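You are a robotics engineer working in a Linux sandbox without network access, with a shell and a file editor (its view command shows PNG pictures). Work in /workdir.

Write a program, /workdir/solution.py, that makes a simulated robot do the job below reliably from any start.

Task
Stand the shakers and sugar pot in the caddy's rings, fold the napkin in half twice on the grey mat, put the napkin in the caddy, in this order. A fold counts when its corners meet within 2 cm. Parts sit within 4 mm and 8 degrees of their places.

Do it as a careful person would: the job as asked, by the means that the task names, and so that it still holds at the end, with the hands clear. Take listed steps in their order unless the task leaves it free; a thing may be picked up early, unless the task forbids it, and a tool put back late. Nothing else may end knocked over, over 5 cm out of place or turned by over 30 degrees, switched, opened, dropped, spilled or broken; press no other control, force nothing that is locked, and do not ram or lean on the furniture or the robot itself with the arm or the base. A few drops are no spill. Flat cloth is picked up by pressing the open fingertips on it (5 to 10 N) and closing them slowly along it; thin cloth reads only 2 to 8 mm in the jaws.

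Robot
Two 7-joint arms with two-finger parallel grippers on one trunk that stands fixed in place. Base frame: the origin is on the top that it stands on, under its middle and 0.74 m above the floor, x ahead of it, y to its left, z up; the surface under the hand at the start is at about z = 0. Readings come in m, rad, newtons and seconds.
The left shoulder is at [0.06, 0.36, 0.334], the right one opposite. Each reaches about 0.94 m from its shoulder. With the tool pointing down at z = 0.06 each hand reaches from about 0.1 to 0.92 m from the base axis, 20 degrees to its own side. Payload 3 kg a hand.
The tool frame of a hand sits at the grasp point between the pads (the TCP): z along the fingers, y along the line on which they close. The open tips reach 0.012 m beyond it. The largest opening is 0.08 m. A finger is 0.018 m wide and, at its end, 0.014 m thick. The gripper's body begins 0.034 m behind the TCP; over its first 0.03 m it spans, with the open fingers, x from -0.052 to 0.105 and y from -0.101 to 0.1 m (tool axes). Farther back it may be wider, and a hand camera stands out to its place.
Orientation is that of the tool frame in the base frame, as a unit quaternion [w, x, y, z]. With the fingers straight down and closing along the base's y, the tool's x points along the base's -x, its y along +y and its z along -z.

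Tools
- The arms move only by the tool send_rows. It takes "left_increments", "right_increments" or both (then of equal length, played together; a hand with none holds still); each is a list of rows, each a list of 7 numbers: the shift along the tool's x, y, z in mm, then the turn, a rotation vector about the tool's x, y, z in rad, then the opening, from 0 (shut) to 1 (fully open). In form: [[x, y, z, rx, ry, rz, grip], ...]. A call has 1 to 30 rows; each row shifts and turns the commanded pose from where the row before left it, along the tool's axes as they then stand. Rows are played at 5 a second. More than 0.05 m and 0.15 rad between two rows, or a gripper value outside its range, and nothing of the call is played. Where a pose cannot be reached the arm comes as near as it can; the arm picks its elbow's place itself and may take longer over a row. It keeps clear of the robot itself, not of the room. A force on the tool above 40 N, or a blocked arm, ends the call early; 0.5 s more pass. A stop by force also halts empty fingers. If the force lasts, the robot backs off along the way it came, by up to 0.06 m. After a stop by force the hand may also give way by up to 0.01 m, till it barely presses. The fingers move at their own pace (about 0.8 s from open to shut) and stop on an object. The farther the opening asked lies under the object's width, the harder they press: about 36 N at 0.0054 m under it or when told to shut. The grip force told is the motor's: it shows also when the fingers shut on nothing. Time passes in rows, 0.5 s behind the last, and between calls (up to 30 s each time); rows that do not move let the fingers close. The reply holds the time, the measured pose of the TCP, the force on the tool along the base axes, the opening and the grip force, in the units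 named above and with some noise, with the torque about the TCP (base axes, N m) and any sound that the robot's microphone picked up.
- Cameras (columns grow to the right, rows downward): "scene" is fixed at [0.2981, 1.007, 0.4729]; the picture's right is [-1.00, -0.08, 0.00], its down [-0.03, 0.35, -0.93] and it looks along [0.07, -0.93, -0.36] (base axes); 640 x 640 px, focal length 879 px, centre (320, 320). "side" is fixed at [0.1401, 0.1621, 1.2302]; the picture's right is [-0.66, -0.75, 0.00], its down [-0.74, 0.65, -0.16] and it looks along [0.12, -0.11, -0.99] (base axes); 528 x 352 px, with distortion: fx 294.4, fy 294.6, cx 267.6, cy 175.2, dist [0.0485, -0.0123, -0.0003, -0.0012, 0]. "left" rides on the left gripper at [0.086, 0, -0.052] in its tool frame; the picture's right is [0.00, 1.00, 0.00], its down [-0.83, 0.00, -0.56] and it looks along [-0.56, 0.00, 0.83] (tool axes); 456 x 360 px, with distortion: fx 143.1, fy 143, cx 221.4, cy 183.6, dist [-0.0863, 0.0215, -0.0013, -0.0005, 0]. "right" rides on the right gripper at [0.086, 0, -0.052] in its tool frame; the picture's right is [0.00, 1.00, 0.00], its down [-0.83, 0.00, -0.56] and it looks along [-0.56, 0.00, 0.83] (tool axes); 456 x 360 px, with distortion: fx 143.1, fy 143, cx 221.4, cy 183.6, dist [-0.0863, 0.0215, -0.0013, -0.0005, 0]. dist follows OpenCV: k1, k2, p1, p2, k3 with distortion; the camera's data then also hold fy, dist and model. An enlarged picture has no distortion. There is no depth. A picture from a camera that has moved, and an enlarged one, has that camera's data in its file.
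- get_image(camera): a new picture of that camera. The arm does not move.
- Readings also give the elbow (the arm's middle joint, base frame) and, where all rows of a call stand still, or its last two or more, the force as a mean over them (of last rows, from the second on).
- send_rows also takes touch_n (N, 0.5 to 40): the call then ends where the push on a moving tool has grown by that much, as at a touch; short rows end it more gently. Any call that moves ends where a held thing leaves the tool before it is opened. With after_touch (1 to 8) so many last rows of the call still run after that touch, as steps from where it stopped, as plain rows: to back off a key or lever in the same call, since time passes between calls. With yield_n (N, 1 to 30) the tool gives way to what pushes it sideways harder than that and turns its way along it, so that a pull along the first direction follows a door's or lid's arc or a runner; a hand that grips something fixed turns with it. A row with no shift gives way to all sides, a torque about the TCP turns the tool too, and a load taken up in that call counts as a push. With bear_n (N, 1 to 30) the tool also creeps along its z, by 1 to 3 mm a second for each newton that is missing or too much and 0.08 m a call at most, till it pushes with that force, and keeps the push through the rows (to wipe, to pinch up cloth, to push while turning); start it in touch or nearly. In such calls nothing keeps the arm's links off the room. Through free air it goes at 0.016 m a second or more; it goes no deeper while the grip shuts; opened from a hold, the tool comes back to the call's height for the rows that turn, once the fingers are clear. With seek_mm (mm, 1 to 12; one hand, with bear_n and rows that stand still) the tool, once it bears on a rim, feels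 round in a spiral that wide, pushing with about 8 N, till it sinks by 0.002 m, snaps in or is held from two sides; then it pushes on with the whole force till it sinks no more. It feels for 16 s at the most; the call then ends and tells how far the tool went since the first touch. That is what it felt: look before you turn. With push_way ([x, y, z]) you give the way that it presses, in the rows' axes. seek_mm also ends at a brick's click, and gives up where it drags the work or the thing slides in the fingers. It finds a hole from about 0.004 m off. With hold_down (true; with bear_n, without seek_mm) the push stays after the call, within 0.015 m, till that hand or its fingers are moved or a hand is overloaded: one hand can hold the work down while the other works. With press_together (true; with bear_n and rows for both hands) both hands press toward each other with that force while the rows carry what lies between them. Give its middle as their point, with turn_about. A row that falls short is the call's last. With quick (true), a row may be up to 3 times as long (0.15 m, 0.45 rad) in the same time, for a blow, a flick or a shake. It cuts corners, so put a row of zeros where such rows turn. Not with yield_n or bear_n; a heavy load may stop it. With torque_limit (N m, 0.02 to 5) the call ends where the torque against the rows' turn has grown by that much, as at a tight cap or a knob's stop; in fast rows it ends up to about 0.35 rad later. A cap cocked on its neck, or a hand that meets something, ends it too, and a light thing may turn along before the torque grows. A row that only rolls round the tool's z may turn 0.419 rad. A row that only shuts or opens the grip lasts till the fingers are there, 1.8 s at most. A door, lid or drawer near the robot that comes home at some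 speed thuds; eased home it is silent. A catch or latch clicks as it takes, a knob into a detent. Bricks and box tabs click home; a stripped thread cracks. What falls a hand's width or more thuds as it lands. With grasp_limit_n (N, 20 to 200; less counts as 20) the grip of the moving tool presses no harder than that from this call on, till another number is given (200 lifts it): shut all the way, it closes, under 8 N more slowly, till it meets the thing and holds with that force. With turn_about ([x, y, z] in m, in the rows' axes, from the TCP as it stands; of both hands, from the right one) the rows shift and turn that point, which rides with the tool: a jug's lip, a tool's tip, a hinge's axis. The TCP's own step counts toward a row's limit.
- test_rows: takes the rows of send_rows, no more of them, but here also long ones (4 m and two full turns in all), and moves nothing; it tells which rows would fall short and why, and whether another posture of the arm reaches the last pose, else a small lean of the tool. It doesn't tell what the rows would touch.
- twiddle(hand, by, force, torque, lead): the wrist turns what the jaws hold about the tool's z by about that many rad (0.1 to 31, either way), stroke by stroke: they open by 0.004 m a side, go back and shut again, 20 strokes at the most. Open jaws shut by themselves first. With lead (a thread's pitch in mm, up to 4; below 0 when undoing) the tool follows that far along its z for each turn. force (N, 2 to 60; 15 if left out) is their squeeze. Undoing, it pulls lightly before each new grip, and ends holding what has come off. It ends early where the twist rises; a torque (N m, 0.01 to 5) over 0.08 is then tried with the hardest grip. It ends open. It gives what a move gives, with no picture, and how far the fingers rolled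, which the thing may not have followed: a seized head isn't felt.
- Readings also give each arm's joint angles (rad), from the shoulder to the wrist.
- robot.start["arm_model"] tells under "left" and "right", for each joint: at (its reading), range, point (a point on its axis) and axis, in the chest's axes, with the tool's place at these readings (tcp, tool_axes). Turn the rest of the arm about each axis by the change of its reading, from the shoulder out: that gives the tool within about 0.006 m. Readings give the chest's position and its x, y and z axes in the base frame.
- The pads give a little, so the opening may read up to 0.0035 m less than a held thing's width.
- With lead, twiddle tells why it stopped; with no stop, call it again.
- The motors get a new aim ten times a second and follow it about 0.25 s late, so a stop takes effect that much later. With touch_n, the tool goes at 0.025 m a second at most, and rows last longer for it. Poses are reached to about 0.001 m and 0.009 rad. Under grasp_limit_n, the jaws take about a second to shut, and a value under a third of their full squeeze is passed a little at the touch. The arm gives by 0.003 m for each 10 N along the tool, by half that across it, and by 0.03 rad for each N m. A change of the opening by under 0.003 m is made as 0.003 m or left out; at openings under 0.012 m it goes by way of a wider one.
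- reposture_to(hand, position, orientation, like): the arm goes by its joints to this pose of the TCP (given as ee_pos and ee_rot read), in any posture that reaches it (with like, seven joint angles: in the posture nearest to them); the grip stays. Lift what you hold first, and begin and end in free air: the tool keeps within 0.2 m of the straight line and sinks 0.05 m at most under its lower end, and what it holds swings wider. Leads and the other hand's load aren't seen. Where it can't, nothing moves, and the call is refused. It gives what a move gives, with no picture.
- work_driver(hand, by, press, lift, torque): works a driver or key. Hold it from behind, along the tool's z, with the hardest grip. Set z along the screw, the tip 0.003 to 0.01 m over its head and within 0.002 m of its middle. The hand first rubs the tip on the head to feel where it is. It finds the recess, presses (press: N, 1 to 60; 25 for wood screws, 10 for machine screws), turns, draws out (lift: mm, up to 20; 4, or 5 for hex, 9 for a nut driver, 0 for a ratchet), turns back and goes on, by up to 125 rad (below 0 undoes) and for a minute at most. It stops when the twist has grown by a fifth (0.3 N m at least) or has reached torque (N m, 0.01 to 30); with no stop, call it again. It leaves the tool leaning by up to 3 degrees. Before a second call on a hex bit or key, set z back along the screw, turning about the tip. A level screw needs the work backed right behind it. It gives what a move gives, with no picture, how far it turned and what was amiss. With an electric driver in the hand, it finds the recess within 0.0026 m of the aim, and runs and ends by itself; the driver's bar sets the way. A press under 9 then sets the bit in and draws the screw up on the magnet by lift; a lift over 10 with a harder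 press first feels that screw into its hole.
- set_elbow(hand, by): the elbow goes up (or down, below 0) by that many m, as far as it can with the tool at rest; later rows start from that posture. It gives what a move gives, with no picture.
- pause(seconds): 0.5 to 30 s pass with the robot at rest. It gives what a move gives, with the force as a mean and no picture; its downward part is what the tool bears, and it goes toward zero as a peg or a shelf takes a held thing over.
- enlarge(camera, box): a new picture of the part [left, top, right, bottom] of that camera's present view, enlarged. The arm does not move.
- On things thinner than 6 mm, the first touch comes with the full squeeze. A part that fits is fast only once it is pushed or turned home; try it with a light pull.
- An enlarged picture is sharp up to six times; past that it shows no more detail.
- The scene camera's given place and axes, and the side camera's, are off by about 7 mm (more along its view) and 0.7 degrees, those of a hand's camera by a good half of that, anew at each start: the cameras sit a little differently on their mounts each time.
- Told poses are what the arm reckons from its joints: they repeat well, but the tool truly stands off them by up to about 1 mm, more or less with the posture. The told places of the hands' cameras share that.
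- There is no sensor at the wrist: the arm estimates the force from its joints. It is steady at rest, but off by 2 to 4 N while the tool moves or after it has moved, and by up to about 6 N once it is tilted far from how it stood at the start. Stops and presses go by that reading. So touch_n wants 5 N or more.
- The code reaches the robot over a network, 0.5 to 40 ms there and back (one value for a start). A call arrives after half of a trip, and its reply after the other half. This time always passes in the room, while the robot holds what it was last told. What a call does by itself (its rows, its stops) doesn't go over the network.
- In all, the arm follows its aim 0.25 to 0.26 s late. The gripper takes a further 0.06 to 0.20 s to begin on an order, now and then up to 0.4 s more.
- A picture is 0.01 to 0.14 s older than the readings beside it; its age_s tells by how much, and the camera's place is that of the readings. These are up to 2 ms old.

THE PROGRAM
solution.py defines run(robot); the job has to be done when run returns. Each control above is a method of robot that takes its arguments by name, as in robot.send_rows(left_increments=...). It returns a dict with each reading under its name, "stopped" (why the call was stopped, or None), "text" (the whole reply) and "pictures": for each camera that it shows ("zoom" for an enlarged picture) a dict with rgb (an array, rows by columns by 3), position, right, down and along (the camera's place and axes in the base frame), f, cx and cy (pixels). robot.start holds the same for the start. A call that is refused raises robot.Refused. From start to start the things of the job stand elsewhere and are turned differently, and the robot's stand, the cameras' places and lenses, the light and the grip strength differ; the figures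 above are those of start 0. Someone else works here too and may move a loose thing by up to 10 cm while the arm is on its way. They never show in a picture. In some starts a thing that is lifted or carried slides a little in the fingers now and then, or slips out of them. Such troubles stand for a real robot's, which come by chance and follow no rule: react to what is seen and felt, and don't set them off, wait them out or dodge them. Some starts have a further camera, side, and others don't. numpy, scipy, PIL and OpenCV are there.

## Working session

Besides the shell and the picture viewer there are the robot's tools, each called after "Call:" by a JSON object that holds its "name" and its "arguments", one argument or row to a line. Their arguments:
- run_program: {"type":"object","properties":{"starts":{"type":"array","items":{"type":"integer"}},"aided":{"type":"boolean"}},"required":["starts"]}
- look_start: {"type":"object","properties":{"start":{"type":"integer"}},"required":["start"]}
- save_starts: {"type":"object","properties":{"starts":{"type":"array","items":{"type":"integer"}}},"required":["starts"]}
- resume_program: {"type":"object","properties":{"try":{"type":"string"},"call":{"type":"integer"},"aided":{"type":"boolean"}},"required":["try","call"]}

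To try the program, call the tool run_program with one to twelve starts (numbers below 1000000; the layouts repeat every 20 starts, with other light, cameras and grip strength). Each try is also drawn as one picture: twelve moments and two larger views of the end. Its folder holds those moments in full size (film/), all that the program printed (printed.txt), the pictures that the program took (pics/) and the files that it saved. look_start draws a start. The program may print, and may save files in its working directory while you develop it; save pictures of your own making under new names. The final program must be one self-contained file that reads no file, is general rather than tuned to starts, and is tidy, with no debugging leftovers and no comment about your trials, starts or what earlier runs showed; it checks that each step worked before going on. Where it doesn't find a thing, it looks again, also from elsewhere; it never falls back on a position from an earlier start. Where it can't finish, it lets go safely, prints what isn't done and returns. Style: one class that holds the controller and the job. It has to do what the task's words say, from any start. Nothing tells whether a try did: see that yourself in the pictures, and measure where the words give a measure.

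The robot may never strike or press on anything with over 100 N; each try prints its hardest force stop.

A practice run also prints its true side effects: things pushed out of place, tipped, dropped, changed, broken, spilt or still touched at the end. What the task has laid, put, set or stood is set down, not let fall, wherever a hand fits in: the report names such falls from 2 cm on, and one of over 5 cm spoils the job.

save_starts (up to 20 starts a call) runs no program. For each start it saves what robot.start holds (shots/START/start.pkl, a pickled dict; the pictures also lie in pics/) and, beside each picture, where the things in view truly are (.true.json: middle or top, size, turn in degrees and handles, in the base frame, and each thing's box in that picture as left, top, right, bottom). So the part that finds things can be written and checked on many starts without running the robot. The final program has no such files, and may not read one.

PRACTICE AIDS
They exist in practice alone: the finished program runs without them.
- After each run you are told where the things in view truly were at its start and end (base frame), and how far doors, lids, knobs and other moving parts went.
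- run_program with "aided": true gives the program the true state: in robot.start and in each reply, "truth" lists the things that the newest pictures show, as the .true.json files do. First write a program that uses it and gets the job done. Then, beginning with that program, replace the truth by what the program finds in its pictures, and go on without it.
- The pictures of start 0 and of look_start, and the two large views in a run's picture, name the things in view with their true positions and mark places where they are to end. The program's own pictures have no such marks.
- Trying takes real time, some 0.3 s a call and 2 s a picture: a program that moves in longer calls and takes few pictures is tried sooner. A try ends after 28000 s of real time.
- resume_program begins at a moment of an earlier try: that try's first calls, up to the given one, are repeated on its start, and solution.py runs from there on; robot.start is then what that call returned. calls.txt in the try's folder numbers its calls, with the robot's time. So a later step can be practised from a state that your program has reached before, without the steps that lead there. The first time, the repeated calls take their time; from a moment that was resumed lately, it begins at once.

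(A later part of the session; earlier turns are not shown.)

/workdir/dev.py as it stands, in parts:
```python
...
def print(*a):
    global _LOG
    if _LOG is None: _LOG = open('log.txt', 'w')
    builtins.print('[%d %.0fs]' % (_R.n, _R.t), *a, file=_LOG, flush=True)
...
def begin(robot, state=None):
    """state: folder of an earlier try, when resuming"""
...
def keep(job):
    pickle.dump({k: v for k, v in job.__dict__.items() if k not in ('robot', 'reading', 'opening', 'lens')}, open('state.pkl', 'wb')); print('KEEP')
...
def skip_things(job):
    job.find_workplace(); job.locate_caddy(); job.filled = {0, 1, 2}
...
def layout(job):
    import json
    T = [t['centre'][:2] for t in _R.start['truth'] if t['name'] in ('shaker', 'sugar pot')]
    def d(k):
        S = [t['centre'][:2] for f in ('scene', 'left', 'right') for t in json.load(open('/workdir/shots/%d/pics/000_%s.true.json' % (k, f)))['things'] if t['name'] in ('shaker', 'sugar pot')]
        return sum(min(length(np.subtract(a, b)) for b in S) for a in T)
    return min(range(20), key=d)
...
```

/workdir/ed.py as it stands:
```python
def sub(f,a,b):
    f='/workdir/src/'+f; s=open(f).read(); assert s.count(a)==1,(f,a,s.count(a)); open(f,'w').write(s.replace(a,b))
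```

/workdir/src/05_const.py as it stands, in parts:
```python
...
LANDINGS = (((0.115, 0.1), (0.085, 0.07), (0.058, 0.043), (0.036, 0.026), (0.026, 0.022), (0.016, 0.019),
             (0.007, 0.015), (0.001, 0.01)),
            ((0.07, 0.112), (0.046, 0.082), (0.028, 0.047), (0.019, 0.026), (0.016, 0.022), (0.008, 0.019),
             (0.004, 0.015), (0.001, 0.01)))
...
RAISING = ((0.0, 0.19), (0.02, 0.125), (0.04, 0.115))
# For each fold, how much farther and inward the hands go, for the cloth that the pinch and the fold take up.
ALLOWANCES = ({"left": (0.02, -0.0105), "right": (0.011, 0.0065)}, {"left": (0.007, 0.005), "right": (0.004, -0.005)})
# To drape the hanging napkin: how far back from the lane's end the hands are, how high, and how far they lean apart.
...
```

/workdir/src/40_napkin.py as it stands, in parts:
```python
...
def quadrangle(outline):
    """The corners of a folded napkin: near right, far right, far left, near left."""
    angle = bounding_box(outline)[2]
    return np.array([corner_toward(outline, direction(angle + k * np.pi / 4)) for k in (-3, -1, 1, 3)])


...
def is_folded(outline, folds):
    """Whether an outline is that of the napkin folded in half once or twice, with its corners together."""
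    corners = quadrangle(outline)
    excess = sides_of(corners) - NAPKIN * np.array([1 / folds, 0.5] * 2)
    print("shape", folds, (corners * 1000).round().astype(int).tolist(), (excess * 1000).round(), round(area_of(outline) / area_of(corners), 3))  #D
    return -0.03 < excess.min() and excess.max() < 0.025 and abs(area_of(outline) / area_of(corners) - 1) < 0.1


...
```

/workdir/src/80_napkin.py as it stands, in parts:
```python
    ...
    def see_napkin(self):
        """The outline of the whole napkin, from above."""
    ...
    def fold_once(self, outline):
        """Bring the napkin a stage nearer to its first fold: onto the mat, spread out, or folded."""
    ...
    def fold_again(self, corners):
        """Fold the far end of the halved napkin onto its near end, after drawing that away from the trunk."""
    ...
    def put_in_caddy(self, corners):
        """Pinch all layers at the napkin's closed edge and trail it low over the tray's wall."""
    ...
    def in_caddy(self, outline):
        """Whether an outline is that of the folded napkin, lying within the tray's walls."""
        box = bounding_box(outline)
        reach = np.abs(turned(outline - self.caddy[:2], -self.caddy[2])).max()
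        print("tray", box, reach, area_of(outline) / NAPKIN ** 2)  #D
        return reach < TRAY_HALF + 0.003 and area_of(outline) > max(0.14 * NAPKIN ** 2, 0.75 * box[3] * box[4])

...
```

Call:
{"name": "run_program", "arguments": {
  "starts": [20,21,22,23,24,25,26,27,28,29,30,31],
  "aided": true
}}

```text
start 20: the program ran to its end; ended at 207 s after 100 calls; force stops 1, the hardest at 40 N; side effects: none; picture: runs/132_start20/film.png
truly, at the start (base frame, m): shaker middle [0.137, 0.21, 0.037], turned 102.0 degrees; shaker middle [0.464, 0.287, 0.037], turned 108.0 degrees; sugar pot middle [0.249, 0.316, 0.037], turned 91.0 degrees; napkin middle [0.276, 0.108, 0.014], its own corners [[0.219, 0.187, 0.001], [0.19, 0.031, 0.001], [0.351, 0.022, 0.001], [0.353, 0.205, 0.001]], 30% lying open; grey mat top [0.4, -0.285, 0.0], turned 90.0 degrees; caddy top [0.575, 0.125, 0.005], turned 90.0 degrees; caddy middle [0.544, 0.125, 0.013], turned 90.0 degrees
truly, at the end (base frame, m): shaker middle [0.137, 0.21, 0.037], turned 102.0 degrees; shaker middle [0.464, 0.287, 0.037], turned 108.0 degrees; sugar pot middle [0.249, 0.316, 0.037], turned 91.0 degrees; napkin middle [0.571, 0.123, 0.009], its own corners [[0.503, 0.022, 0.01], [0.51, 0.022, 0.006], [0.514, 0.038, 0.019], [0.512, 0.033, 0.012]], 25% lying open; grey mat top [0.4, -0.285, 0.0], turned 90.0 degrees; caddy top [0.575, 0.125, 0.005], turned 90.0 degrees; caddy middle [0.544, 0.125, 0.013], turned 90.0 degrees

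start 21: the program ran to its end; ended at 223 s after 108 calls; force stops 0; side effects: none; picture: runs/132_start21/film.png
truly, at the start (base frame, m): shaker middle [0.232, 0.28, 0.037], turned 112.0 degrees; shaker middle [0.421, 0.312, 0.037], turned 122.0 degrees; sugar pot middle [0.34, 0.346, 0.037], turned 117.0 degrees; napkin middle [0.276, 0.108, 0.014], its own corners [[0.219, 0.187, 0.001], [0.19, 0.031, 0.001], [0.351, 0.022, 0.001], [0.353, 0.205, 0.001]], 30% lying open; grey mat top [0.4, -0.285, 0.0], turned 90.0 degrees; caddy top [0.575, 0.125, 0.005], turned 90.0 degrees; caddy middle [0.544, 0.125, 0.013], turned 90.0 degrees
truly, at the end (base frame, m): shaker middle [0.232, 0.28, 0.037], turned 112.0 degrees; shaker middle [0.421, 0.312, 0.037], turned 122.0 degrees; sugar pot middle [0.34, 0.346, 0.037], turned 117.0 degrees; napkin middle [0.564, 0.124, 0.009], its own corners [[0.475, 0.032, 0.009], [0.493, 0.033, 0.006], [0.501, 0.049, 0.015], [0.487, 0.048, 0.007]], 27% lying open; grey mat top [0.4, -0.285, 0.0], turned 90.0 degrees; caddy top [0.575, 0.125, 0.005], turned 90.0 degrees; caddy middle [0.544, 0.125, 0.013], turned 90.0 degrees

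start 22: the program ran to its end; ended at 222 s after 108 calls; force stops 0; side effects: none; picture: runs/132_start22/film.png
truly, at the start (base frame, m): shaker middle [0.093, 0.122, 0.037], turned 121.0 degrees; shaker middle [0.362, 0.236, 0.037], turned 91.0 degrees; sugar pot middle [0.284, 0.255, 0.037], turned 125.0 degrees; napkin middle [0.276, 0.108, 0.014], its own corners [[0.219, 0.187, 0.001], [0.19, 0.031, 0.001], [0.351, 0.022, 0.001], [0.353, 0.205, 0.001]], 30% lying open; grey mat top [0.4, -0.285, 0.0], turned 90.0 degrees; caddy top [0.575, 0.125, 0.005], turned 90.0 degrees; caddy middle [0.544, 0.125, 0.013], turned 90.0 degrees
truly, at the end (base frame, m): shaker middle [0.093, 0.122, 0.037], turned 121.0 degrees; shaker middle [0.362, 0.236, 0.037], turned 91.0 degrees; sugar pot middle [0.284, 0.255, 0.037], turned 125.0 degrees; napkin middle [0.574, 0.112, 0.01], its own corners [[0.479, 0.045, 0.006], [0.493, 0.034, 0.006], [0.488, 0.051, 0.016], [0.487, 0.039, 0.015]], 25% lying open; grey mat top [0.4, -0.285, 0.0], turned 90.0 degrees; caddy top [0.575, 0.125, 0.005], turned 90.0 degrees; caddy middle [0.544, 0.125, 0.013], turned 90.0 degrees

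start 23: the program ran to its end; ended at 225 s after 108 calls; force stops 0; side effects: none; picture: runs/132_start23/film.png
truly, at the start (base frame, m): shaker middle [0.132, 0.166, 0.037], turned 78.0 degrees; shaker middle [0.346, 0.255, 0.037], turned 122.0 degrees; sugar pot middle [0.369, 0.358, 0.037], turned 122.0 degrees; napkin middle [0.276, 0.108, 0.014], its own corners [[0.219, 0.187, 0.001], [0.19, 0.031, 0.001], [0.351, 0.022, 0.001], [0.353, 0.205, 0.001]], 30% lying open; grey mat top [0.4, -0.285, 0.0], turned 90.0 degrees; caddy top [0.575, 0.125, 0.005], turned 90.0 degrees; caddy middle [0.544, 0.125, 0.013], turned 90.0 degrees
truly, at the end (base frame, m): shaker middle [0.132, 0.166, 0.037], turned 78.0 degrees; shaker middle [0.346, 0.255, 0.037], turned 122.0 degrees; sugar pot middle [0.369, 0.358, 0.037], turned 122.0 degrees; napkin middle [0.575, 0.128, 0.01], its own corners [[0.488, 0.048, 0.006], [0.499, 0.048, 0.006], [0.502, 0.049, 0.021], [0.491, 0.049, 0.007]], 26% lying open; grey mat top [0.4, -0.285, 0.0], turned 90.0 degrees; caddy top [0.575, 0.125, 0.005], turned 90.0 degrees; caddy middle [0.544, 0.125, 0.013], turned 90.0 degrees

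start 24: the program ran to its end; ended at 227 s after 107 calls; force stops 0; side effects: none; picture: runs/132_start24/film.png
truly, at the start (base frame, m): shaker middle [0.144, 0.21, 0.037], turned 123.0 degrees; shaker middle [0.272, 0.238, 0.037], turned 83.0 degrees; sugar pot middle [0.324, 0.335, 0.037], turned 128.0 degrees; napkin middle [0.276, 0.108, 0.014], its own corners [[0.219, 0.187, 0.001], [0.19, 0.031, 0.001], [0.351, 0.022, 0.001], [0.353, 0.205, 0.001]], 30% lying open; grey mat top [0.4, -0.285, 0.0], turned 90.0 degrees; caddy top [0.575, 0.125, 0.005], turned 90.0 degrees; caddy middle [0.544, 0.125, 0.013], turned 90.0 degrees
truly, at the end (base frame, m): shaker middle [0.144, 0.21, 0.037], turned 123.0 degrees; shaker middle [0.272, 0.238, 0.037], turned 83.0 degrees; sugar pot middle [0.324, 0.335, 0.037], turned 128.0 degrees; napkin middle [0.563, 0.132, 0.011], its own corners [[0.484, 0.047, 0.006], [0.498, 0.042, 0.006], [0.491, 0.049, 0.015], [0.487, 0.053, 0.007]], 24% lying open; grey mat top [0.4, -0.285, 0.0], turned 90.0 degrees; caddy top [0.575, 0.125, 0.005], turned 90.0 degrees; caddy middle [0.544, 0.125, 0.013], turned 90.0 degrees

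start 25: the program ran to its end; ended at 224 s after 106 calls; force stops 0; side effects: none; picture: runs/132_start25/film.png
truly, at the start (base frame, m): shaker middle [0.239, 0.242, 0.037], turned 112.0 degrees; shaker middle [0.349, 0.246, 0.037], turned 105.0 degrees; sugar pot middle [0.331, 0.344, 0.037], turned 70.0 degrees; napkin middle [0.276, 0.108, 0.014], its own corners [[0.219, 0.187, 0.001], [0.19, 0.031, 0.001], [0.351, 0.022, 0.001], [0.353, 0.205, 0.001]], 30% lying open; grey mat top [0.4, -0.285, 0.0], turned 90.0 degrees; caddy top [0.575, 0.125, 0.005], turned 90.0 degrees; caddy middle [0.544, 0.125, 0.013], turned 90.0 degrees
truly, at the end (base frame, m): shaker middle [0.239, 0.242, 0.037], turned 112.0 degrees; shaker middle [0.349, 0.246, 0.037], turned 105.0 degrees; sugar pot middle [0.331, 0.344, 0.037], turned 70.0 degrees; napkin middle [0.567, 0.116, 0.01], its own corners [[0.475, 0.038, 0.006], [0.49, 0.033, 0.006], [0.505, 0.034, 0.018], [0.486, 0.034, 0.007]], 26% lying open; grey mat top [0.4, -0.285, 0.0], turned 90.0 degrees; caddy top [0.575, 0.125, 0.005], turned 90.0 degrees; caddy middle [0.544, 0.125, 0.013], turned 90.0 degrees

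start 26: the program ran to its end; ended at 209 s after 100 calls; force stops 0; side effects: none; picture: runs/132_start26/film.png
truly, at the start (base frame, m): shaker middle [0.125, 0.162, 0.037], turned 93.0 degrees; shaker middle [0.314, 0.233, 0.037], turned 103.0 degrees; sugar pot middle [0.402, 0.348, 0.037], turned 111.0 degrees; napkin middle [0.276, 0.108, 0.014], its own corners [[0.219, 0.187, 0.001], [0.19, 0.031, 0.001], [0.351, 0.022, 0.001], [0.353, 0.205, 0.001]], 30% lying open; grey mat top [0.4, -0.285, 0.0], turned 90.0 degrees; caddy top [0.575, 0.125, 0.005], turned 90.0 degrees; caddy middle [0.544, 0.125, 0.013], turned 90.0 degrees
truly, at the end (base frame, m): shaker middle [0.125, 0.162, 0.037], turned 93.0 degrees; shaker middle [0.314, 0.233, 0.037], turned 103.0 degrees; sugar pot middle [0.402, 0.348, 0.037], turned 111.0 degrees; napkin middle [0.565, 0.13, 0.01], its own corners [[0.463, 0.067, 0.009], [0.477, 0.061, 0.006], [0.478, 0.061, 0.017], [0.477, 0.087, 0.007]], 25% lying open; grey mat top [0.4, -0.285, 0.0], turned 90.0 degrees; caddy top [0.575, 0.125, 0.005], turned 90.0 degrees; caddy middle [0.544, 0.125, 0.013], turned 90.0 degrees

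start 27: the program ran to its end; ended at 223 s after 107 calls; force stops 0; side effects: none; picture: runs/132_start27/film.png
truly, at the start (base frame, m): shaker middle [0.125, 0.198, 0.037], turned 65.0 degrees; shaker middle [0.417, 0.291, 0.037], turned 123.0 degrees; sugar pot middle [0.284, 0.267, 0.037], turned 100.0 degrees; napkin middle [0.276, 0.108, 0.014], its own corners [[0.219, 0.187, 0.001], [0.19, 0.031, 0.001], [0.351, 0.022, 0.001], [0.353, 0.205, 0.001]], 30% lying open; grey mat top [0.4, -0.285, 0.0], turned 90.0 degrees; caddy top [0.575, 0.125, 0.005], turned 90.0 degrees; caddy middle [0.544, 0.125, 0.013], turned 90.0 degrees
truly, at the end (base frame, m): shaker middle [0.125, 0.198, 0.037], turned 65.0 degrees; shaker middle [0.417, 0.291, 0.037], turned 123.0 degrees; sugar pot middle [0.284, 0.267, 0.037], turned 100.0 degrees; napkin middle [0.572, 0.131, 0.01], its own corners [[0.483, 0.053, 0.006], [0.495, 0.053, 0.006], [0.49, 0.055, 0.018], [0.487, 0.055, 0.007]], 25% lying open; grey mat top [0.4, -0.285, 0.0], turned 90.0 degrees; caddy top [0.575, 0.125, 0.005], turned 90.0 degrees; caddy middle [0.544, 0.125, 0.013], turned 90.0 degrees

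start 28: the program ran to its end; ended at 212 s after 100 calls; force stops 0; side effects: none; picture: runs/132_start28/film.png
truly, at the start (base frame, m): shaker middle [0.129, 0.158, 0.037], turned 82.0 degrees; shaker middle [0.293, 0.255, 0.037], turned 126.0 degrees; sugar pot middle [0.411, 0.356, 0.037], turned 107.0 degrees; napkin middle [0.276, 0.108, 0.014], its own corners [[0.219, 0.187, 0.001], [0.19, 0.031, 0.001], [0.351, 0.022, 0.001], [0.353, 0.205, 0.001]], 30% lying open; grey mat top [0.4, -0.285, 0.0], turned 90.0 degrees; caddy top [0.575, 0.125, 0.005], turned 90.0 degrees; caddy middle [0.544, 0.125, 0.013], turned 90.0 degrees
truly, at the end (base frame, m): shaker middle [0.129, 0.158, 0.037], turned 82.0 degrees; shaker middle [0.293, 0.255, 0.037], turned 126.0 degrees; sugar pot middle [0.411, 0.356, 0.037], turned 107.0 degrees; napkin middle [0.561, 0.123, 0.01], its own corners [[0.477, 0.046, 0.006], [0.495, 0.031, 0.006], [0.48, 0.046, 0.019], [0.475, 0.05, 0.006]], 26% lying open; grey mat top [0.4, -0.285, 0.0], turned 90.0 degrees; caddy top [0.575, 0.125, 0.005], turned 90.0 degrees; caddy middle [0.544, 0.125, 0.013], turned 90.0 degrees

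start 29: the program ran to its end; ended at 222 s after 107 calls; force stops 0; side effects: none; picture: runs/132_start29/film.png
truly, at the start (base frame, m): shaker middle [0.17, 0.244, 0.037], turned 77.0 degrees; shaker middle [0.234, 0.257, 0.037], turned 87.0 degrees; sugar pot middle [0.266, 0.326, 0.037], turned 115.0 degrees; napkin middle [0.276, 0.108, 0.014], its own corners [[0.219, 0.187, 0.001], [0.19, 0.031, 0.001], [0.351, 0.022, 0.001], [0.353, 0.205, 0.001]], 30% lying open; grey mat top [0.4, -0.285, 0.0], turned 90.0 degrees; caddy top [0.575, 0.125, 0.005], turned 90.0 degrees; caddy middle [0.544, 0.125, 0.013], turned 90.0 degrees
truly, at the end (base frame, m): shaker middle [0.17, 0.244, 0.037], turned 77.0 degrees; shaker middle [0.234, 0.257, 0.037], turned 87.0 degrees; sugar pot middle [0.266, 0.326, 0.037], turned 115.0 degrees; napkin middle [0.561, 0.127, 0.011], its own corners [[0.466, 0.059, 0.006], [0.483, 0.047, 0.006], [0.481, 0.067, 0.022], [0.463, 0.069, 0.006]], 24% lying open; grey mat top [0.4, -0.285, 0.0], turned 90.0 degrees; caddy top [0.575, 0.125, 0.005], turned 90.0 degrees; caddy middle [0.544, 0.125, 0.013], turned 90.0 degrees

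start 30: the program ran to its end; ended at 231 s after 107 calls; force stops 0; side effects: none; picture: runs/132_start30/film.png
truly, at the start (base frame, m): shaker middle [0.123, 0.161, 0.037], turned 78.0 degrees; shaker middle [0.362, 0.247, 0.037], turned 99.0 degrees; sugar pot middle [0.377, 0.341, 0.037], turned 104.0 degrees; napkin middle [0.276, 0.108, 0.014], its own corners [[0.219, 0.187, 0.001], [0.19, 0.031, 0.001], [0.351, 0.022, 0.001], [0.353, 0.205, 0.001]], 30% lying open; grey mat top [0.4, -0.285, 0.0], turned 90.0 degrees; caddy top [0.575, 0.125, 0.005], turned 90.0 degrees; caddy middle [0.544, 0.125, 0.013], turned 90.0 degrees
truly, at the end (base frame, m): shaker middle [0.123, 0.161, 0.037], turned 78.0 degrees; shaker middle [0.362, 0.247, 0.037], turned 99.0 degrees; sugar pot middle [0.377, 0.341, 0.037], turned 104.0 degrees; napkin middle [0.57, 0.132, 0.01], its own corners [[0.478, 0.049, 0.006], [0.494, 0.047, 0.006], [0.5, 0.057, 0.019], [0.494, 0.059, 0.008]], 25% lying open; grey mat top [0.4, -0.285, 0.0], turned 90.0 degrees; caddy top [0.575, 0.125, 0.005], turned 90.0 degrees; caddy middle [0.544, 0.125, 0.013], turned 90.0 degrees

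start 31: the program ran to its end; ended at 229 s after 109 calls; force stops 0; side effects: none; picture: runs/132_start31/film.png
truly, at the start (base frame, m): shaker middle [0.244, 0.311, 0.037], turned 69.0 degrees; shaker middle [0.311, 0.247, 0.037], turned 105.0 degrees; sugar pot middle [0.321, 0.332, 0.037], turned 118.0 degrees; napkin middle [0.276, 0.108, 0.014], its own corners [[0.219, 0.187, 0.001], [0.19, 0.031, 0.001], [0.351, 0.022, 0.001], [0.353, 0.205, 0.001]], 30% lying open; grey mat top [0.4, -0.285, 0.0], turned 90.0 degrees; caddy top [0.575, 0.125, 0.005], turned 90.0 degrees; caddy middle [0.544, 0.125, 0.013], turned 90.0 degrees
truly, at the end (base frame, m): shaker middle [0.244, 0.311, 0.037], turned 69.0 degrees; shaker middle [0.311, 0.247, 0.037], turned 105.0 degrees; sugar pot middle [0.321, 0.332, 0.037], turned 118.0 degrees; napkin middle [0.566, 0.13, 0.01], its own corners [[0.477, 0.053, 0.006], [0.49, 0.053, 0.006], [0.491, 0.053, 0.02], [0.481, 0.05, 0.006]], 25% lying open; grey mat top [0.4, -0.285, 0.0], turned 90.0 degrees; caddy top [0.575, 0.125, 0.005], turned 90.0 degrees; caddy middle [0.544, 0.125, 0.013], turned 90.0 degrees
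```

```bash
cd /workdir; python3 s12.py 132; python3 s15.py 132 | cut -c1-20,49-79,108-; python3 s14.py 132;  for d in runs/132*; do echo ${d:14} $(grep -m1 "shape 2" $d/log.txt | sed 's/.*\]\] //' | tr -s ' '); done | awk '{printf "%s | ", $0} NR%4==0{print ""}'
```

```text
20 0 0: n2 F1 12,20 |(-4 -12 4)(4 -10 8)(18 -11 14) 25 w36 T |(-7 0 4)(2 11 6)(4 16 13) 21 T1  stopped in row 5 (left hand): the force on the tool passed 
21 1 0: n3 F1 11,15 |(-16 -7 0)(4 -3 3)(21 -5 12) 38 w31 |(-18 -1 3)(-6 15 1)(8 16 9) 31
22 0 1: n3 F1 11,18 |(-10 -4 0)(1 -9 13)(9 -10 11) 22 w28 |(-14 11 0)(-6 5 9)(-5 17 10) 20
23 1 1: n3 F1 13,13 |(-7 -10 1)(-4 -8 2)(7 -9 13) 18 w43 |(-11 0 0)(-8 1 1)(3 1 15) 20
24 0 0: n3 F1 14,15 |(-10 -3 0)(-7 0 1)(0 -5 12) 15 w31 |(-14 5 0)(-11 11 1)(-7 7 9) 15
25 1 0: n3 F1 11,16 |(-12 -2 0)(-2 -5 1)(16 -10 13) 31 w41 |(-15 5 0)(-4 1 1)(15 1 12) 32
26 0 1: n2 F1 13,12 |(-9 -7 0)(1 15 2)(10 -12 14) 30 w25 |(-14 6 3)(0 26 1)(1 0 11) 27
27 1 1: n3 F1 11,14 |(-9 -6 0)(-5 -5 2)(2 -7 12) 16 w32 |(-12 0 0)(-8 2 1)(-5 2 12) 14
28 0 0: n2 F1 14,15 |(-11 -2 0)(-13 3 1)(-3 1 14) 16 w35 |(-18 15 0)(-20 19 0)(-15 15 13) 27
29 1 0: n3 F1 11,15 |(-9 -2 0)(-11 1 1)(7 -1 14) 22 w47 |(-17 12 0)(-20 22 0)(-2 20 16) 29
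30 0 1: n3 F1 12,18 |(-12 -1 0)(-1 10 2)(7 6 12) 23 w34 |(-16 2 0)(0 12 2)(6 10 13) 26
31 1 1: n3 F1 13,17 |(-9 -8 0)(-6 -14 0)(2 -10 13) 17 w34 |(-13 0 0)(-9 -3 0)(1 0 14) 19
132_20 A (  7  -5)    C( -3  11)( -3  22)(-15  28) ) (510  22) rot
132_21 A ( -2   0)    C( -1   7)(-10  21)(-12  24) ) (493  33) rot
132_22 A ( 11 -12)    C( -4  16)( -6  15)( -7  22) ) (493  34) rot
132_23 A ( -1  -4)    C( -4  10)( -4  10)( -4  12) ) (499  48) rot
132_24 A ( -1  -3)    C( -4   6)( -3  10)( -6  11) ) (498  42) rot
132_25 A (  0 -12)    C( -3   8)( -2   7)( -5   9) ) (490  33) rot
132_26 A ( -4   4)    C( -4  12)( -1  11)( -5  14) ) (477  61) rot
132_27 A ( -2  -2)    C( -3   6)( -3   7)( -6   8) ) (495  53) rot
132_28 A ( -6   0)    C( -7  16)( -7  16)(-12  17) ) (495  31) rot
132_29 A (-15   0)    C( -8  11)( -9  16)( -8  13) ) (483  47) rot
132_30 A (  2  -5)    C( -4   6)( -1   6)( -3   6) ) (494  47) rot
132_31 A (  2  -9)    C( -4   8)( -4  11)( -4   8) ) (490  53) rot
[[-0.  0.  1. -0.  1
 [-4. 10. -4. 13. -7
 [-0. -0. -0. -0. -1
[[1. 1. 1. 2. 2. 3.]
 [2. 3. 3. 5. 4. 7.]
 [0. 1. 1. 1. 1. 2.]
132 20 (-10   9) (  1   4) (  5   5) (  2  -6) ( -3   2) (  4   4) ( 10   1) ( 24   0) (  4 -10) ( 18 -11)
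132 21 (-10   7) (  3   4) ( 10   5) ( -1  -1) (-14   0) (  4   3) (  4   5) ( 21   3) (  4  -3) ( 21  -5)
132 22 (-14   4) (  3   4) (  8   3) ( -1  -2) ( -1   0) (  4   2) ( 12  -4) ( 20  -5) (  1  -9) (  9 -10)
132 23 (-11   5) (  0   4) (  4   4) ( -3  -5) ( -2   1) (  4   2) (  2  -1) ( 13  -2) ( -4  -8) (  7  -9)
132 24 (-10   8) (  3   5) (  9   2) (  0   1) (  7  -1) (  1   3) ( 10   4) ( 17  -1) ( -7   0) (  0  -5)
132 25 (-10   8) (  2   1) ( 10   0) (  0  -2) (-11   1) (  3   2) (  0  -2) ( 18  -7) ( -2  -5) ( 16 -10)
132 26 ( -8   2) (  3   8) ( 10   1) (  1  -5) ( -8   2) (  4   2) (  7  20) ( 16  -7) (  1  15) ( 10 -12)
132 27 ( -9   5) (  4   4) ( 10   2) (  1  -3) (  5   0) (  3   2) ( 13  -1) ( 20  -3) ( -5  -5) (  2  -7)
132 28 (-12   4) (  2   4) ( 14  -1) (  2  -2) ( -4  -4) (  4   4) (  1   2) ( 11   0) (-13   3) ( -3   1)
132 29 ( -9   8) (  3   3) (  8   1) (  0   0) ( -4   0) ( -2   0) ( -9   2) (  9   0) (-11   1) (  7  -1)
132 30 (-13   9) (  4   6) (  9  -2) ( -2  -2) ( -7   1) (  8  -2) (  9   7) ( 17   3) ( -1  10) (  7   6)
132 31 (-13  -1) (  1   3) (  7   3) ( -1  -3) ( -3   2) (  5  -1) (  3 -10) ( 11  -6) ( -6 -14) (  2 -10)
        C-aim     D-aim     Amid-P    Bmid-P   dA laid   dA end    C-P       D-P       C-A       D-A
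mean   (-11   6) (  2   4) (  9   2) (  0  -2) ( -4   0) (  4   2) (  5   2) ( 16  -2) ( -3  -2) (  8  -6)
std    (  2   3) (  1   2) (  2   2) (  1   2) (  6   2) (  2   2) (  6   7) (  4   3) (  5   8) (  7   5)
20 [9. 7. 1. 2.] 0.958 | 21 [21. 5. 2. 0.] 0.959 | 22 [ 12. 12. -26. 6.] 1.012 | 23 [8. 8. 3. 3.] 0.985 | 
24 [ 5. 6. 5. -11.] 1.007 | 25 [18. 6. -7. 4.] 0.995 | 26 [12. 4. -0. 5.] 0.968 | 27 [ 7. 7. -1. 6.] 0.992 | 
28 [ 7. 9. -6. 0.] 1.005 | 29 [ 14. 11. -38. 0.] 1.058 | 30 [ 13. 6. -13. 2.] 0.969 | 31 [ 0. 7. 9. -4.] 1.017 | 
```

```bash
cd /workdir && python3 - <<'EOF'
from ed import sub
sub('05_const.py','{"left": (0.007, 0.005), "right": (0.004, -0.005)}','{"left": (0.008, 0.006), "right": (0.005, -0.006)}')
EOF
cat > e.py <<'EOF'
def until(job, folds):
    for _ in range(7):
        job.last = o = job.see_napkin()
        if job.folds == folds: keep(job); return
        if job.folds: is_folded(o, 1); job.fold_again(quadrangle(o))
        else: job.fold_once(o)
@guarded
def run(robot):
    global SPINE_SHIFT, RAISING, LANDINGS
    job = begin(robot); k = layout(job); print('VAR', k % 2, k // 2 % 2)
    SPINE_SHIFT = (0.025, 0.038)[k // 2 % 2]
    if k % 2: RAISING = ((0.0, 0.19), (0.02, 0.17), (0.04, 0.152))
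    else: LANDINGS = (LANDINGS[0], ((0.085, 0.134), (0.065, 0.114), (0.045, 0.085)) + LANDINGS[1][2:])
    skip_things(job); until(job, 2); is_folded(job.last, 2); o = job.last
    job.put_in_caddy(quadrangle(o)); o = job.see_napkin(); job.in_caddy(o); keep(job)
EOF
sh mk.sh; cat > tb.sh <<'EOF'
cd /workdir; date; python3 s12.py $1; python3 s15.py $1 | cut -c1-20,49-79,108- | head -n -6; python3 s14.py $1 | tail -3;  for d in runs/$1*; do echo ${d:14} $(grep -m1 "shape 2" $d/log.txt | sed 's/.*\]\] //' | tr -s ' '); done | awk '{printf "%s | ", $0} NR%4==0{print ""}'
EOF
```

```text
(no output)
```

Call:
{"name": "run_program", "arguments": {
  "starts": [20,21,22,23,24,25,26,27,28,29,30,31],
  "aided": true
}}

```text
start 20: the program ran to its end; ended at 229 s after 108 calls; force stops 0; side effects: none; picture: runs/133_start20/film.png
truly, at the start (base frame, m): shaker middle [0.137, 0.21, 0.037], turned 102.0 degrees; shaker middle [0.464, 0.287, 0.037], turned 108.0 degrees; sugar pot middle [0.249, 0.316, 0.037], turned 91.0 degrees; napkin middle [0.276, 0.108, 0.014], its own corners [[0.219, 0.187, 0.001], [0.19, 0.031, 0.001], [0.351, 0.022, 0.001], [0.353, 0.205, 0.001]], 30% lying open; grey mat top [0.4, -0.285, 0.0], turned 90.0 degrees; caddy top [0.575, 0.125, 0.005], turned 90.0 degrees; caddy middle [0.544, 0.125, 0.013], turned 90.0 degrees
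truly, at the end (base frame, m): shaker middle [0.137, 0.21, 0.037], turned 102.0 degrees; shaker middle [0.464, 0.287, 0.037], turned 108.0 degrees; sugar pot middle [0.249, 0.316, 0.037], turned 91.0 degrees; napkin middle [0.563, 0.12, 0.01], its own corners [[0.484, 0.031, 0.007], [0.495, 0.028, 0.006], [0.497, 0.033, 0.018], [0.49, 0.038, 0.008]], 26% lying open; grey mat top [0.4, -0.285, 0.0], turned 90.0 degrees; caddy top [0.575, 0.125, 0.005], turned 90.0 degrees; caddy middle [0.544, 0.125, 0.013], turned 90.0 degrees

start 21: the program ran to its end; ended at 205 s after 101 calls; force stops 0; side effects: none; picture: runs/133_start21/film.png
truly, at the start (base frame, m): shaker middle [0.232, 0.28, 0.037], turned 112.0 degrees; shaker middle [0.421, 0.312, 0.037], turned 122.0 degrees; sugar pot middle [0.34, 0.346, 0.037], turned 117.0 degrees; napkin middle [0.276, 0.108, 0.014], its own corners [[0.219, 0.187, 0.001], [0.19, 0.031, 0.001], [0.351, 0.022, 0.001], [0.353, 0.205, 0.001]], 30% lying open; grey mat top [0.4, -0.285, 0.0], turned 90.0 degrees; caddy top [0.575, 0.125, 0.005], turned 90.0 degrees; caddy middle [0.544, 0.125, 0.013], turned 90.0 degrees
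truly, at the end (base frame, m): shaker middle [0.232, 0.28, 0.037], turned 112.0 degrees; shaker middle [0.421, 0.312, 0.037], turned 122.0 degrees; sugar pot middle [0.34, 0.346, 0.037], turned 117.0 degrees; napkin middle [0.559, 0.123, 0.012], its own corners [[0.478, 0.049, 0.006], [0.49, 0.048, 0.006], [0.486, 0.038, 0.021], [0.476, 0.034, 0.006]], 24% lying open; grey mat top [0.4, -0.285, 0.0], turned 90.0 degrees; caddy top [0.575, 0.125, 0.005], turned 90.0 degrees; caddy middle [0.544, 0.125, 0.013], turned 90.0 degrees

start 22: the program ran to its end; ended at 221 s after 107 calls; force stops 0; side effects: none; picture: runs/133_start22/film.png
truly, at the start (base frame, m): shaker middle [0.093, 0.122, 0.037], turned 121.0 degrees; shaker middle [0.362, 0.236, 0.037], turned 91.0 degrees; sugar pot middle [0.284, 0.255, 0.037], turned 125.0 degrees; napkin middle [0.276, 0.108, 0.014], its own corners [[0.219, 0.187, 0.001], [0.19, 0.031, 0.001], [0.351, 0.022, 0.001], [0.353, 0.205, 0.001]], 30% lying open; grey mat top [0.4, -0.285, 0.0], turned 90.0 degrees; caddy top [0.575, 0.125, 0.005], turned 90.0 degrees; caddy middle [0.544, 0.125, 0.013], turned 90.0 degrees
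truly, at the end (base frame, m): shaker middle [0.093, 0.122, 0.037], turned 121.0 degrees; shaker middle [0.362, 0.236, 0.037], turned 91.0 degrees; sugar pot middle [0.284, 0.255, 0.037], turned 125.0 degrees; napkin middle [0.562, 0.115, 0.012], its own corners [[0.494, 0.018, 0.007], [0.506, 0.018, 0.006], [0.514, 0.026, 0.01], [0.502, 0.021, 0.018]], 25% lying open; grey mat top [0.4, -0.285, 0.0], turned 90.0 degrees; caddy top [0.575, 0.125, 0.005], turned 90.0 degrees; caddy middle [0.544, 0.125, 0.013], turned 90.0 degrees

start 23: the program ran to its end; ended at 223 s after 109 calls; force stops 0; side effects: none; picture: runs/133_start23/film.png
truly, at the start (base frame, m): shaker middle [0.132, 0.166, 0.037], turned 78.0 degrees; shaker middle [0.346, 0.255, 0.037], turned 122.0 degrees; sugar pot middle [0.369, 0.358, 0.037], turned 122.0 degrees; napkin middle [0.276, 0.108, 0.014], its own corners [[0.219, 0.187, 0.001], [0.19, 0.031, 0.001], [0.351, 0.022, 0.001], [0.353, 0.205, 0.001]], 30% lying open; grey mat top [0.4, -0.285, 0.0], turned 90.0 degrees; caddy top [0.575, 0.125, 0.005], turned 90.0 degrees; caddy middle [0.544, 0.125, 0.013], turned 90.0 degrees
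truly, at the end (base frame, m): shaker middle [0.132, 0.166, 0.037], turned 78.0 degrees; shaker middle [0.346, 0.255, 0.037], turned 122.0 degrees; sugar pot middle [0.369, 0.358, 0.037], turned 122.0 degrees; napkin middle [0.56, 0.121, 0.01], its own corners [[0.493, 0.028, 0.006], [0.506, 0.031, 0.006], [0.497, 0.03, 0.015], [0.493, 0.024, 0.008]], 25% lying open; grey mat top [0.4, -0.285, 0.0], turned 90.0 degrees; caddy top [0.575, 0.125, 0.005], turned 90.0 degrees; caddy middle [0.544, 0.125, 0.013], turned 90.0 degrees

start 24: the program ran to its end; ended at 221 s after 107 calls; force stops 0; side effects: none; picture: runs/133_start24/film.png
truly, at the start (base frame, m): shaker middle [0.144, 0.21, 0.037], turned 123.0 degrees; shaker middle [0.272, 0.238, 0.037], turned 83.0 degrees; sugar pot middle [0.324, 0.335, 0.037], turned 128.0 degrees; napkin middle [0.276, 0.108, 0.014], its own corners [[0.219, 0.187, 0.001], [0.19, 0.031, 0.001], [0.351, 0.022, 0.001], [0.353, 0.205, 0.001]], 30% lying open; grey mat top [0.4, -0.285, 0.0], turned 90.0 degrees; caddy top [0.575, 0.125, 0.005], turned 90.0 degrees; caddy middle [0.544, 0.125, 0.013], turned 90.0 degrees
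truly, at the end (base frame, m): shaker middle [0.144, 0.21, 0.037], turned 123.0 degrees; shaker middle [0.272, 0.238, 0.037], turned 83.0 degrees; sugar pot middle [0.324, 0.335, 0.037], turned 128.0 degrees; napkin middle [0.569, 0.117, 0.012], its own corners [[0.492, 0.026, 0.012], [0.501, 0.027, 0.006], [0.529, 0.042, 0.02], [0.498, 0.036, 0.011]], 23% lying open; grey mat top [0.4, -0.285, 0.0], turned 90.0 degrees; caddy top [0.575, 0.125, 0.005], turned 90.0 degrees; caddy middle [0.544, 0.125, 0.013], turned 90.0 degrees

start 25: the program ran to its end; ended at 229 s after 107 calls; force stops 0; side effects: none; picture: runs/133_start25/film.png
truly, at the start (base frame, m): shaker middle [0.239, 0.242, 0.037], turned 112.0 degrees; shaker middle [0.349, 0.246, 0.037], turned 105.0 degrees; sugar pot middle [0.331, 0.344, 0.037], turned 70.0 degrees; napkin middle [0.276, 0.108, 0.014], its own corners [[0.219, 0.187, 0.001], [0.19, 0.031, 0.001], [0.351, 0.022, 0.001], [0.353, 0.205, 0.001]], 30% lying open; grey mat top [0.4, -0.285, 0.0], turned 90.0 degrees; caddy top [0.575, 0.125, 0.005], turned 90.0 degrees; caddy middle [0.544, 0.125, 0.013], turned 90.0 degrees
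truly, at the end (base frame, m): shaker middle [0.239, 0.242, 0.037], turned 112.0 degrees; shaker middle [0.349, 0.246, 0.037], turned 105.0 degrees; sugar pot middle [0.331, 0.344, 0.037], turned 70.0 degrees; napkin middle [0.561, 0.126, 0.01], its own corners [[0.478, 0.045, 0.006], [0.491, 0.046, 0.006], [0.492, 0.036, 0.021], [0.484, 0.043, 0.007]], 26% lying open; grey mat top [0.4, -0.285, 0.0], turned 90.0 degrees; caddy top [0.575, 0.125, 0.005], turned 90.0 degrees; caddy middle [0.544, 0.125, 0.013], turned 90.0 degrees

start 26: the program ran to its end; ended at 223 s after 107 calls; force stops 0; side effects: none; picture: runs/133_start26/film.png
truly, at the start (base frame, m): shaker middle [0.125, 0.162, 0.037], turned 93.0 degrees; shaker middle [0.314, 0.233, 0.037], turned 103.0 degrees; sugar pot middle [0.402, 0.348, 0.037], turned 111.0 degrees; napkin middle [0.276, 0.108, 0.014], its own corners [[0.219, 0.187, 0.001], [0.19, 0.031, 0.001], [0.351, 0.022, 0.001], [0.353, 0.205, 0.001]], 30% lying open; grey mat top [0.4, -0.285, 0.0], turned 90.0 degrees; caddy top [0.575, 0.125, 0.005], turned 90.0 degrees; caddy middle [0.544, 0.125, 0.013], turned 90.0 degrees
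truly, at the end (base frame, m): shaker middle [0.125, 0.162, 0.037], turned 93.0 degrees; shaker middle [0.314, 0.233, 0.037], turned 103.0 degrees; sugar pot middle [0.402, 0.348, 0.037], turned 111.0 degrees; napkin middle [0.566, 0.114, 0.011], its own corners [[0.499, 0.014, 0.017], [0.515, 0.014, 0.025], [0.511, 0.026, 0.016], [0.511, 0.031, 0.009]], 27% lying open; grey mat top [0.4, -0.285, 0.0], turned 90.0 degrees; caddy top [0.575, 0.125, 0.005], turned 90.0 degrees; caddy middle [0.544, 0.125, 0.013], turned 90.0 degrees

start 27: the program ran to its end; ended at 225 s after 107 calls; force stops 0; side effects: none; picture: runs/133_start27/film.png
truly, at the start (base frame, m): shaker middle [0.125, 0.198, 0.037], turned 65.0 degrees; shaker middle [0.417, 0.291, 0.037], turned 123.0 degrees; sugar pot middle [0.284, 0.267, 0.037], turned 100.0 degrees; napkin middle [0.276, 0.108, 0.014], its own corners [[0.219, 0.187, 0.001], [0.19, 0.031, 0.001], [0.351, 0.022, 0.001], [0.353, 0.205, 0.001]], 30% lying open; grey mat top [0.4, -0.285, 0.0], turned 90.0 degrees; caddy top [0.575, 0.125, 0.005], turned 90.0 degrees; caddy middle [0.544, 0.125, 0.013], turned 90.0 degrees
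truly, at the end (base frame, m): shaker middle [0.125, 0.198, 0.037], turned 65.0 degrees; shaker middle [0.417, 0.291, 0.037], turned 123.0 degrees; sugar pot middle [0.284, 0.267, 0.037], turned 100.0 degrees; napkin middle [0.556, 0.122, 0.01], its own corners [[0.467, 0.05, 0.006], [0.481, 0.042, 0.006], [0.483, 0.037, 0.021], [0.484, 0.034, 0.006]], 25% lying open; grey mat top [0.4, -0.285, 0.0], turned 90.0 degrees; caddy top [0.575, 0.125, 0.005], turned 90.0 degrees; caddy middle [0.544, 0.125, 0.013], turned 90.0 degrees

start 28: the program ran to its end; ended at 209 s after 99 calls; force stops 0; side effects: none; picture: runs/133_start28/film.png
truly, at the start (base frame, m): shaker middle [0.129, 0.158, 0.037], turned 82.0 degrees; shaker middle [0.293, 0.255, 0.037], turned 126.0 degrees; sugar pot middle [0.411, 0.356, 0.037], turned 107.0 degrees; napkin middle [0.276, 0.108, 0.014], its own corners [[0.219, 0.187, 0.001], [0.19, 0.031, 0.001], [0.351, 0.022, 0.001], [0.353, 0.205, 0.001]], 30% lying open; grey mat top [0.4, -0.285, 0.0], turned 90.0 degrees; caddy top [0.575, 0.125, 0.005], turned 90.0 degrees; caddy middle [0.544, 0.125, 0.013], turned 90.0 degrees
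truly, at the end (base frame, m): shaker middle [0.129, 0.158, 0.037], turned 82.0 degrees; shaker middle [0.293, 0.255, 0.037], turned 126.0 degrees; sugar pot middle [0.411, 0.356, 0.037], turned 107.0 degrees; napkin middle [0.568, 0.123, 0.012], its own corners [[0.497, 0.039, 0.006], [0.507, 0.041, 0.006], [0.507, 0.029, 0.016], [0.493, 0.032, 0.006]], 24% lying open; grey mat top [0.4, -0.285, 0.0], turned 90.0 degrees; caddy top [0.575, 0.125, 0.005], turned 90.0 degrees; caddy middle [0.544, 0.125, 0.013], turned 90.0 degrees

start 29: the program ran to its end; ended at 224 s after 107 calls; force stops 0; side effects: none; picture: runs/133_start29/film.png
truly, at the start (base frame, m): shaker middle [0.17, 0.244, 0.037], turned 77.0 degrees; shaker middle [0.234, 0.257, 0.037], turned 87.0 degrees; sugar pot middle [0.266, 0.326, 0.037], turned 115.0 degrees; napkin middle [0.276, 0.108, 0.014], its own corners [[0.219, 0.187, 0.001], [0.19, 0.031, 0.001], [0.351, 0.022, 0.001], [0.353, 0.205, 0.001]], 30% lying open; grey mat top [0.4, -0.285, 0.0], turned 90.0 degrees; caddy top [0.575, 0.125, 0.005], turned 90.0 degrees; caddy middle [0.544, 0.125, 0.013], turned 90.0 degrees
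truly, at the end (base frame, m): shaker middle [0.17, 0.244, 0.037], turned 77.0 degrees; shaker middle [0.234, 0.257, 0.037], turned 87.0 degrees; sugar pot middle [0.266, 0.326, 0.037], turned 115.0 degrees; napkin middle [0.568, 0.114, 0.012], its own corners [[0.489, 0.041, 0.006], [0.501, 0.027, 0.006], [0.487, 0.033, 0.014], [0.499, 0.035, 0.006]], 24% lying open; grey mat top [0.4, -0.285, 0.0], turned 90.0 degrees; caddy top [0.575, 0.125, 0.005], turned 90.0 degrees; caddy middle [0.544, 0.125, 0.013], turned 90.0 degrees

start 30: the program ran to its end; ended at 237 s after 109 calls; force stops 0; side effects: none; picture: runs/133_start30/film.png
truly, at the start (base frame, m): shaker middle [0.123, 0.161, 0.037], turned 78.0 degrees; shaker middle [0.362, 0.247, 0.037], turned 99.0 degrees; sugar pot middle [0.377, 0.341, 0.037], turned 104.0 degrees; napkin middle [0.276, 0.108, 0.014], its own corners [[0.219, 0.187, 0.001], [0.19, 0.031, 0.001], [0.351, 0.022, 0.001], [0.353, 0.205, 0.001]], 30% lying open; grey mat top [0.4, -0.285, 0.0], turned 90.0 degrees; caddy top [0.575, 0.125, 0.005], turned 90.0 degrees; caddy middle [0.544, 0.125, 0.013], turned 90.0 degrees
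truly, at the end (base frame, m): shaker middle [0.123, 0.161, 0.037], turned 78.0 degrees; shaker middle [0.362, 0.247, 0.037], turned 99.0 degrees; sugar pot middle [0.377, 0.341, 0.037], turned 104.0 degrees; napkin middle [0.558, 0.123, 0.011], its own corners [[0.486, 0.044, 0.007], [0.494, 0.047, 0.006], [0.492, 0.022, 0.013], [0.481, 0.031, 0.016]], 26% lying open; grey mat top [0.4, -0.285, 0.0], turned 90.0 degrees; caddy top [0.575, 0.125, 0.005], turned 90.0 degrees; caddy middle [0.544, 0.125, 0.013], turned 90.0 degrees

start 31: the program ran to its end; ended at 210 s after 100 calls; force stops 0; side effects: none; picture: runs/133_start31/film.png
truly, at the start (base frame, m): shaker middle [0.244, 0.311, 0.037], turned 69.0 degrees; shaker middle [0.311, 0.247, 0.037], turned 105.0 degrees; sugar pot middle [0.321, 0.332, 0.037], turned 118.0 degrees; napkin middle [0.276, 0.108, 0.014], its own corners [[0.219, 0.187, 0.001], [0.19, 0.031, 0.001], [0.351, 0.022, 0.001], [0.353, 0.205, 0.001]], 30% lying open; grey mat top [0.4, -0.285, 0.0], turned 90.0 degrees; caddy top [0.575, 0.125, 0.005], turned 90.0 degrees; caddy middle [0.544, 0.125, 0.013], turned 90.0 degrees
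truly, at the end (base frame, m): shaker middle [0.244, 0.311, 0.037], turned 69.0 degrees; shaker middle [0.311, 0.247, 0.037], turned 105.0 degrees; sugar pot middle [0.321, 0.332, 0.037], turned 118.0 degrees; napkin middle [0.572, 0.116, 0.011], its own corners [[0.531, 0.015, 0.011], [0.543, 0.014, 0.015], [0.538, 0.014, 0.022], [0.523, 0.014, 0.013]], 25% lying open; grey mat top [0.4, -0.285, 0.0], turned 90.0 degrees; caddy top [0.575, 0.125, 0.005], turned 90.0 degrees; caddy middle [0.544, 0.125, 0.013], turned 90.0 degrees
```

```bash
cd /workdir && bash tb.sh 133; python3 s14.py 133 | head -12
```

```text
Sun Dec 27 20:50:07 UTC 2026
20 0 0: n3 F1 10,14 |(-7 -5 1)(-1 -1 2)(10 -9 14) 21 w33 |(-11 3 1)(-5 10 2)(2 5 12) 17
21 1 0: n2 F1 12,21 |(-11 -3 0)(-15 -16 0)(-5 -8 15) 21 w30 |(-12 1 0)(-14 -14 0)(-4 -10 15) 20
22 0 1: n3 F1 11,15 |(-11 -4 0)(-2 -8 13)(2 -6 10) 16 w47 |(-12 0 1)(-4 3 12)(8 8 4) 21
23 1 1: n3 F1 14,15 |(-12 -6 1)(-11 -9 1)(-6 -3 13) 14 w35 |(-13 -3 0)(-13 -7 2)(-9 -1 9) 14
24 0 0: n3 F1 12,15 |(-10 -5 0)(-3 -3 1)(16 -10 16) 30 w25 |(-9 -1 6)(-3 9 5)(28 15 14) 41
25 1 0: n3 F1 13,17 |(-11 -3 0)(-6 -6 1)(4 -8 16) 22 w28 |(-13 -1 0)(-7 -3 1)(1 -10 15) 22
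26 0 1: n3 F1 18,21 |(-14 7 0)(-2 21 2)(6 12 13) 24 w23 |(-16 0 -8)(-4 17 -16)(-4 12 -9) 23
27 1 1: n3 F1 12,10 |(-12 1 0)(2 -14 0)(5 -10 17) 26 w32 |(-14 8 0)(3 -8 0)(2 -5 15) 25
28 0 0: n2 F1 12,15 |(-10 -2 1)(-20 -9 0)(1 -11 15) 25 w28 |(-10 -2 0)(-14 -9 0)(0 -12 10) 17
29 1 0: n3 F1 10,20 |(-6 -3 1)(7 -7 0)(-4 -13 6) 14 w21 |(-12 14 0)(-2 8 0)(-14 6 8) 18
30 0 1: n3 F1 10,11 |(-6 -7 1)(-14 -11 8)(0 -10 10) 19 w31 |(-8 -3 1)(-13 -16 10)(-2 -25 7) 26
31 1 1: n2 F1 11,16 |(-9 -5 1)(-16 1 1)(-3 -9 9) 18 w31 |(-12 1 -4)(-20 0 -2)(-5 0 7) 20
133_20 A ( -3  -9)    C( -4   7)( -4  11)( -6  12) ) (495  28) rot
133_21 A (  2  -7)    C( -1   3)(  0   1)(  1  -2) ) (490  48) rot
133_22 A ( -9  10)    C(  1   2)( -1  11)( 10  17) ) (506  18) rot
133_23 A ( -1  -2)    C(  0   3)( -2   2)( -2   3) ) (506  31) rot
133_24 A (  4  -7)    C(  1   4)( -1  10)(  6  22) ) (501  27) rot
133_25 A ( -3  -2)    C( -1   1)( -1   2)( -3  -1) ) (491  46) rot
133_26 A ( -1  -2)    C( -3  -9)( -8  -3)(-12   1) ) (515  14) rot
133_27 A ( -5  -3)    C( -1   7)(  1   8)( -3   7) ) (481  42) rot
133_28 A (  8  -8)    C(  0   1)(  2  -3)( -5   1) ) (507  41) rot
133_29 A ( -3  -2)    C( -5  16)( -7  16)( -8  19) ) (501  27) rot
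133_30 A (  1  -5)    C( -1   4)(  3  -6)(  1 -10) ) (494  47) rot
133_31 A (  5  -2)    C( -2   7)( -4   0)( -3  10) ) (543  14) rot
        C-aim     D-aim     Amid-P    Bmid-P   dA laid   dA end    C-P       D-P       C-A       D-A
mean   (-12   6) (  2   5) ( 10   2) (  0   0) ( -7  -1) (  4   2) ( -1  -2) (  8  -4) ( -7  -5) (  2  -7)
std    (  3   3) (  4   2) (  2   5) (  1   2) (  8   2) (  2   1) ( 13   7) (  8   2) (  8   9) (  6   6)
20 [ 9. 7. -1. 7.] 0.972 | 21 [ 4. 8. -3. -4.] 1.046 | 22 [ 7. 7. -2. 5.] 0.989 | 23 [ 3. 9. 14. -12.] 1.03 | 
24 [ 15. 13. -48. 3.] 1.08 | 25 [5. 6. 6. 2.] 0.977 | 26 [11. 6. -8. 11.] 0.932 | 27 [10. 7. -6. -7.] 0.999 | 
28 [ 14. 10. -5. -15.] 1.063 | 29 [ 2. 9. -36. 17.] 1.051 | 30 [ 9. 10. 1. -23.] 1.072 | 31 [ 9. 6. -27. 5.] 1.021 | 
133 20 ( -9  11) (  2   5) (  8   3) (  1   0) (  1   0) (  3   3) ( 11   5) ( 22  -3) ( -1  -1) ( 10  -9)
133 21 (-15   0) (  3   7) ( 12   3) (  1   1) (  0   0) (  7   1) (  4 -12) ( 14  -4) (-15 -16) ( -5  -8)
133 22 (-11   8) (  2   5) (  9   4) ( -1   0) ( -8  -1) (  4   2) (  3  -3) (  7  -1) ( -2  -8) (  2  -6)
133 23 (-12   4) (  1   4) ( 11   4) (  0   0) ( -1  -5) (  4   1) (  3  -9) (  8  -3) (-11  -9) ( -6  -3)
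133 24 (-12   7) (  2   4) (  8   4) ( -1   0) (-20  -2) (  0   5) (-15   4) (  4  -3) ( -3  -3) ( 16 -10)
133 25 (-13   1) (  2   3) ( 10   0) (  0  -1) (  1  -1) (  5   1) ( 10  -6) ( 20  -8) ( -6  -6) (  4  -8)
133 26 (-10  11) (  9   4) ( 13 -14) ( -1  -5) (-12   0) (  5   3) (  4  10) ( 12   1) ( -2  21) (  6  12)
133 27 (-10   2) ( -9   8) ( 13   1) (  1   1) (-12   1) (  4   3) (  7  -9) ( 10  -5) (  2 -14) (  5 -10)
133 28 (-13   6) (  2   5) (  9   3) (  1   0) (-17   1) (  0   4) (-28  -1) ( -7  -3) (-20  -9) (  1 -11)
133 29 (-16   7) (  2   4) (  8   5) (  2   4) (  0   0) (  3   3) ( 18   1) (  7  -5) (  7  -7) ( -4 -13)
133 30 ( -6   9) (  2   2) (  6   3) (  1  -4) (-17   0) (  4   1) (-21  -7) ( -7  -6) (-14 -11) (  0 -10)
133 31 (-12   7) (  2   5) ( 10   4) (  1   0) ( -1  -1) (  4   1) ( -3   5) ( 10  -5) (-16   1) ( -3  -9)
```

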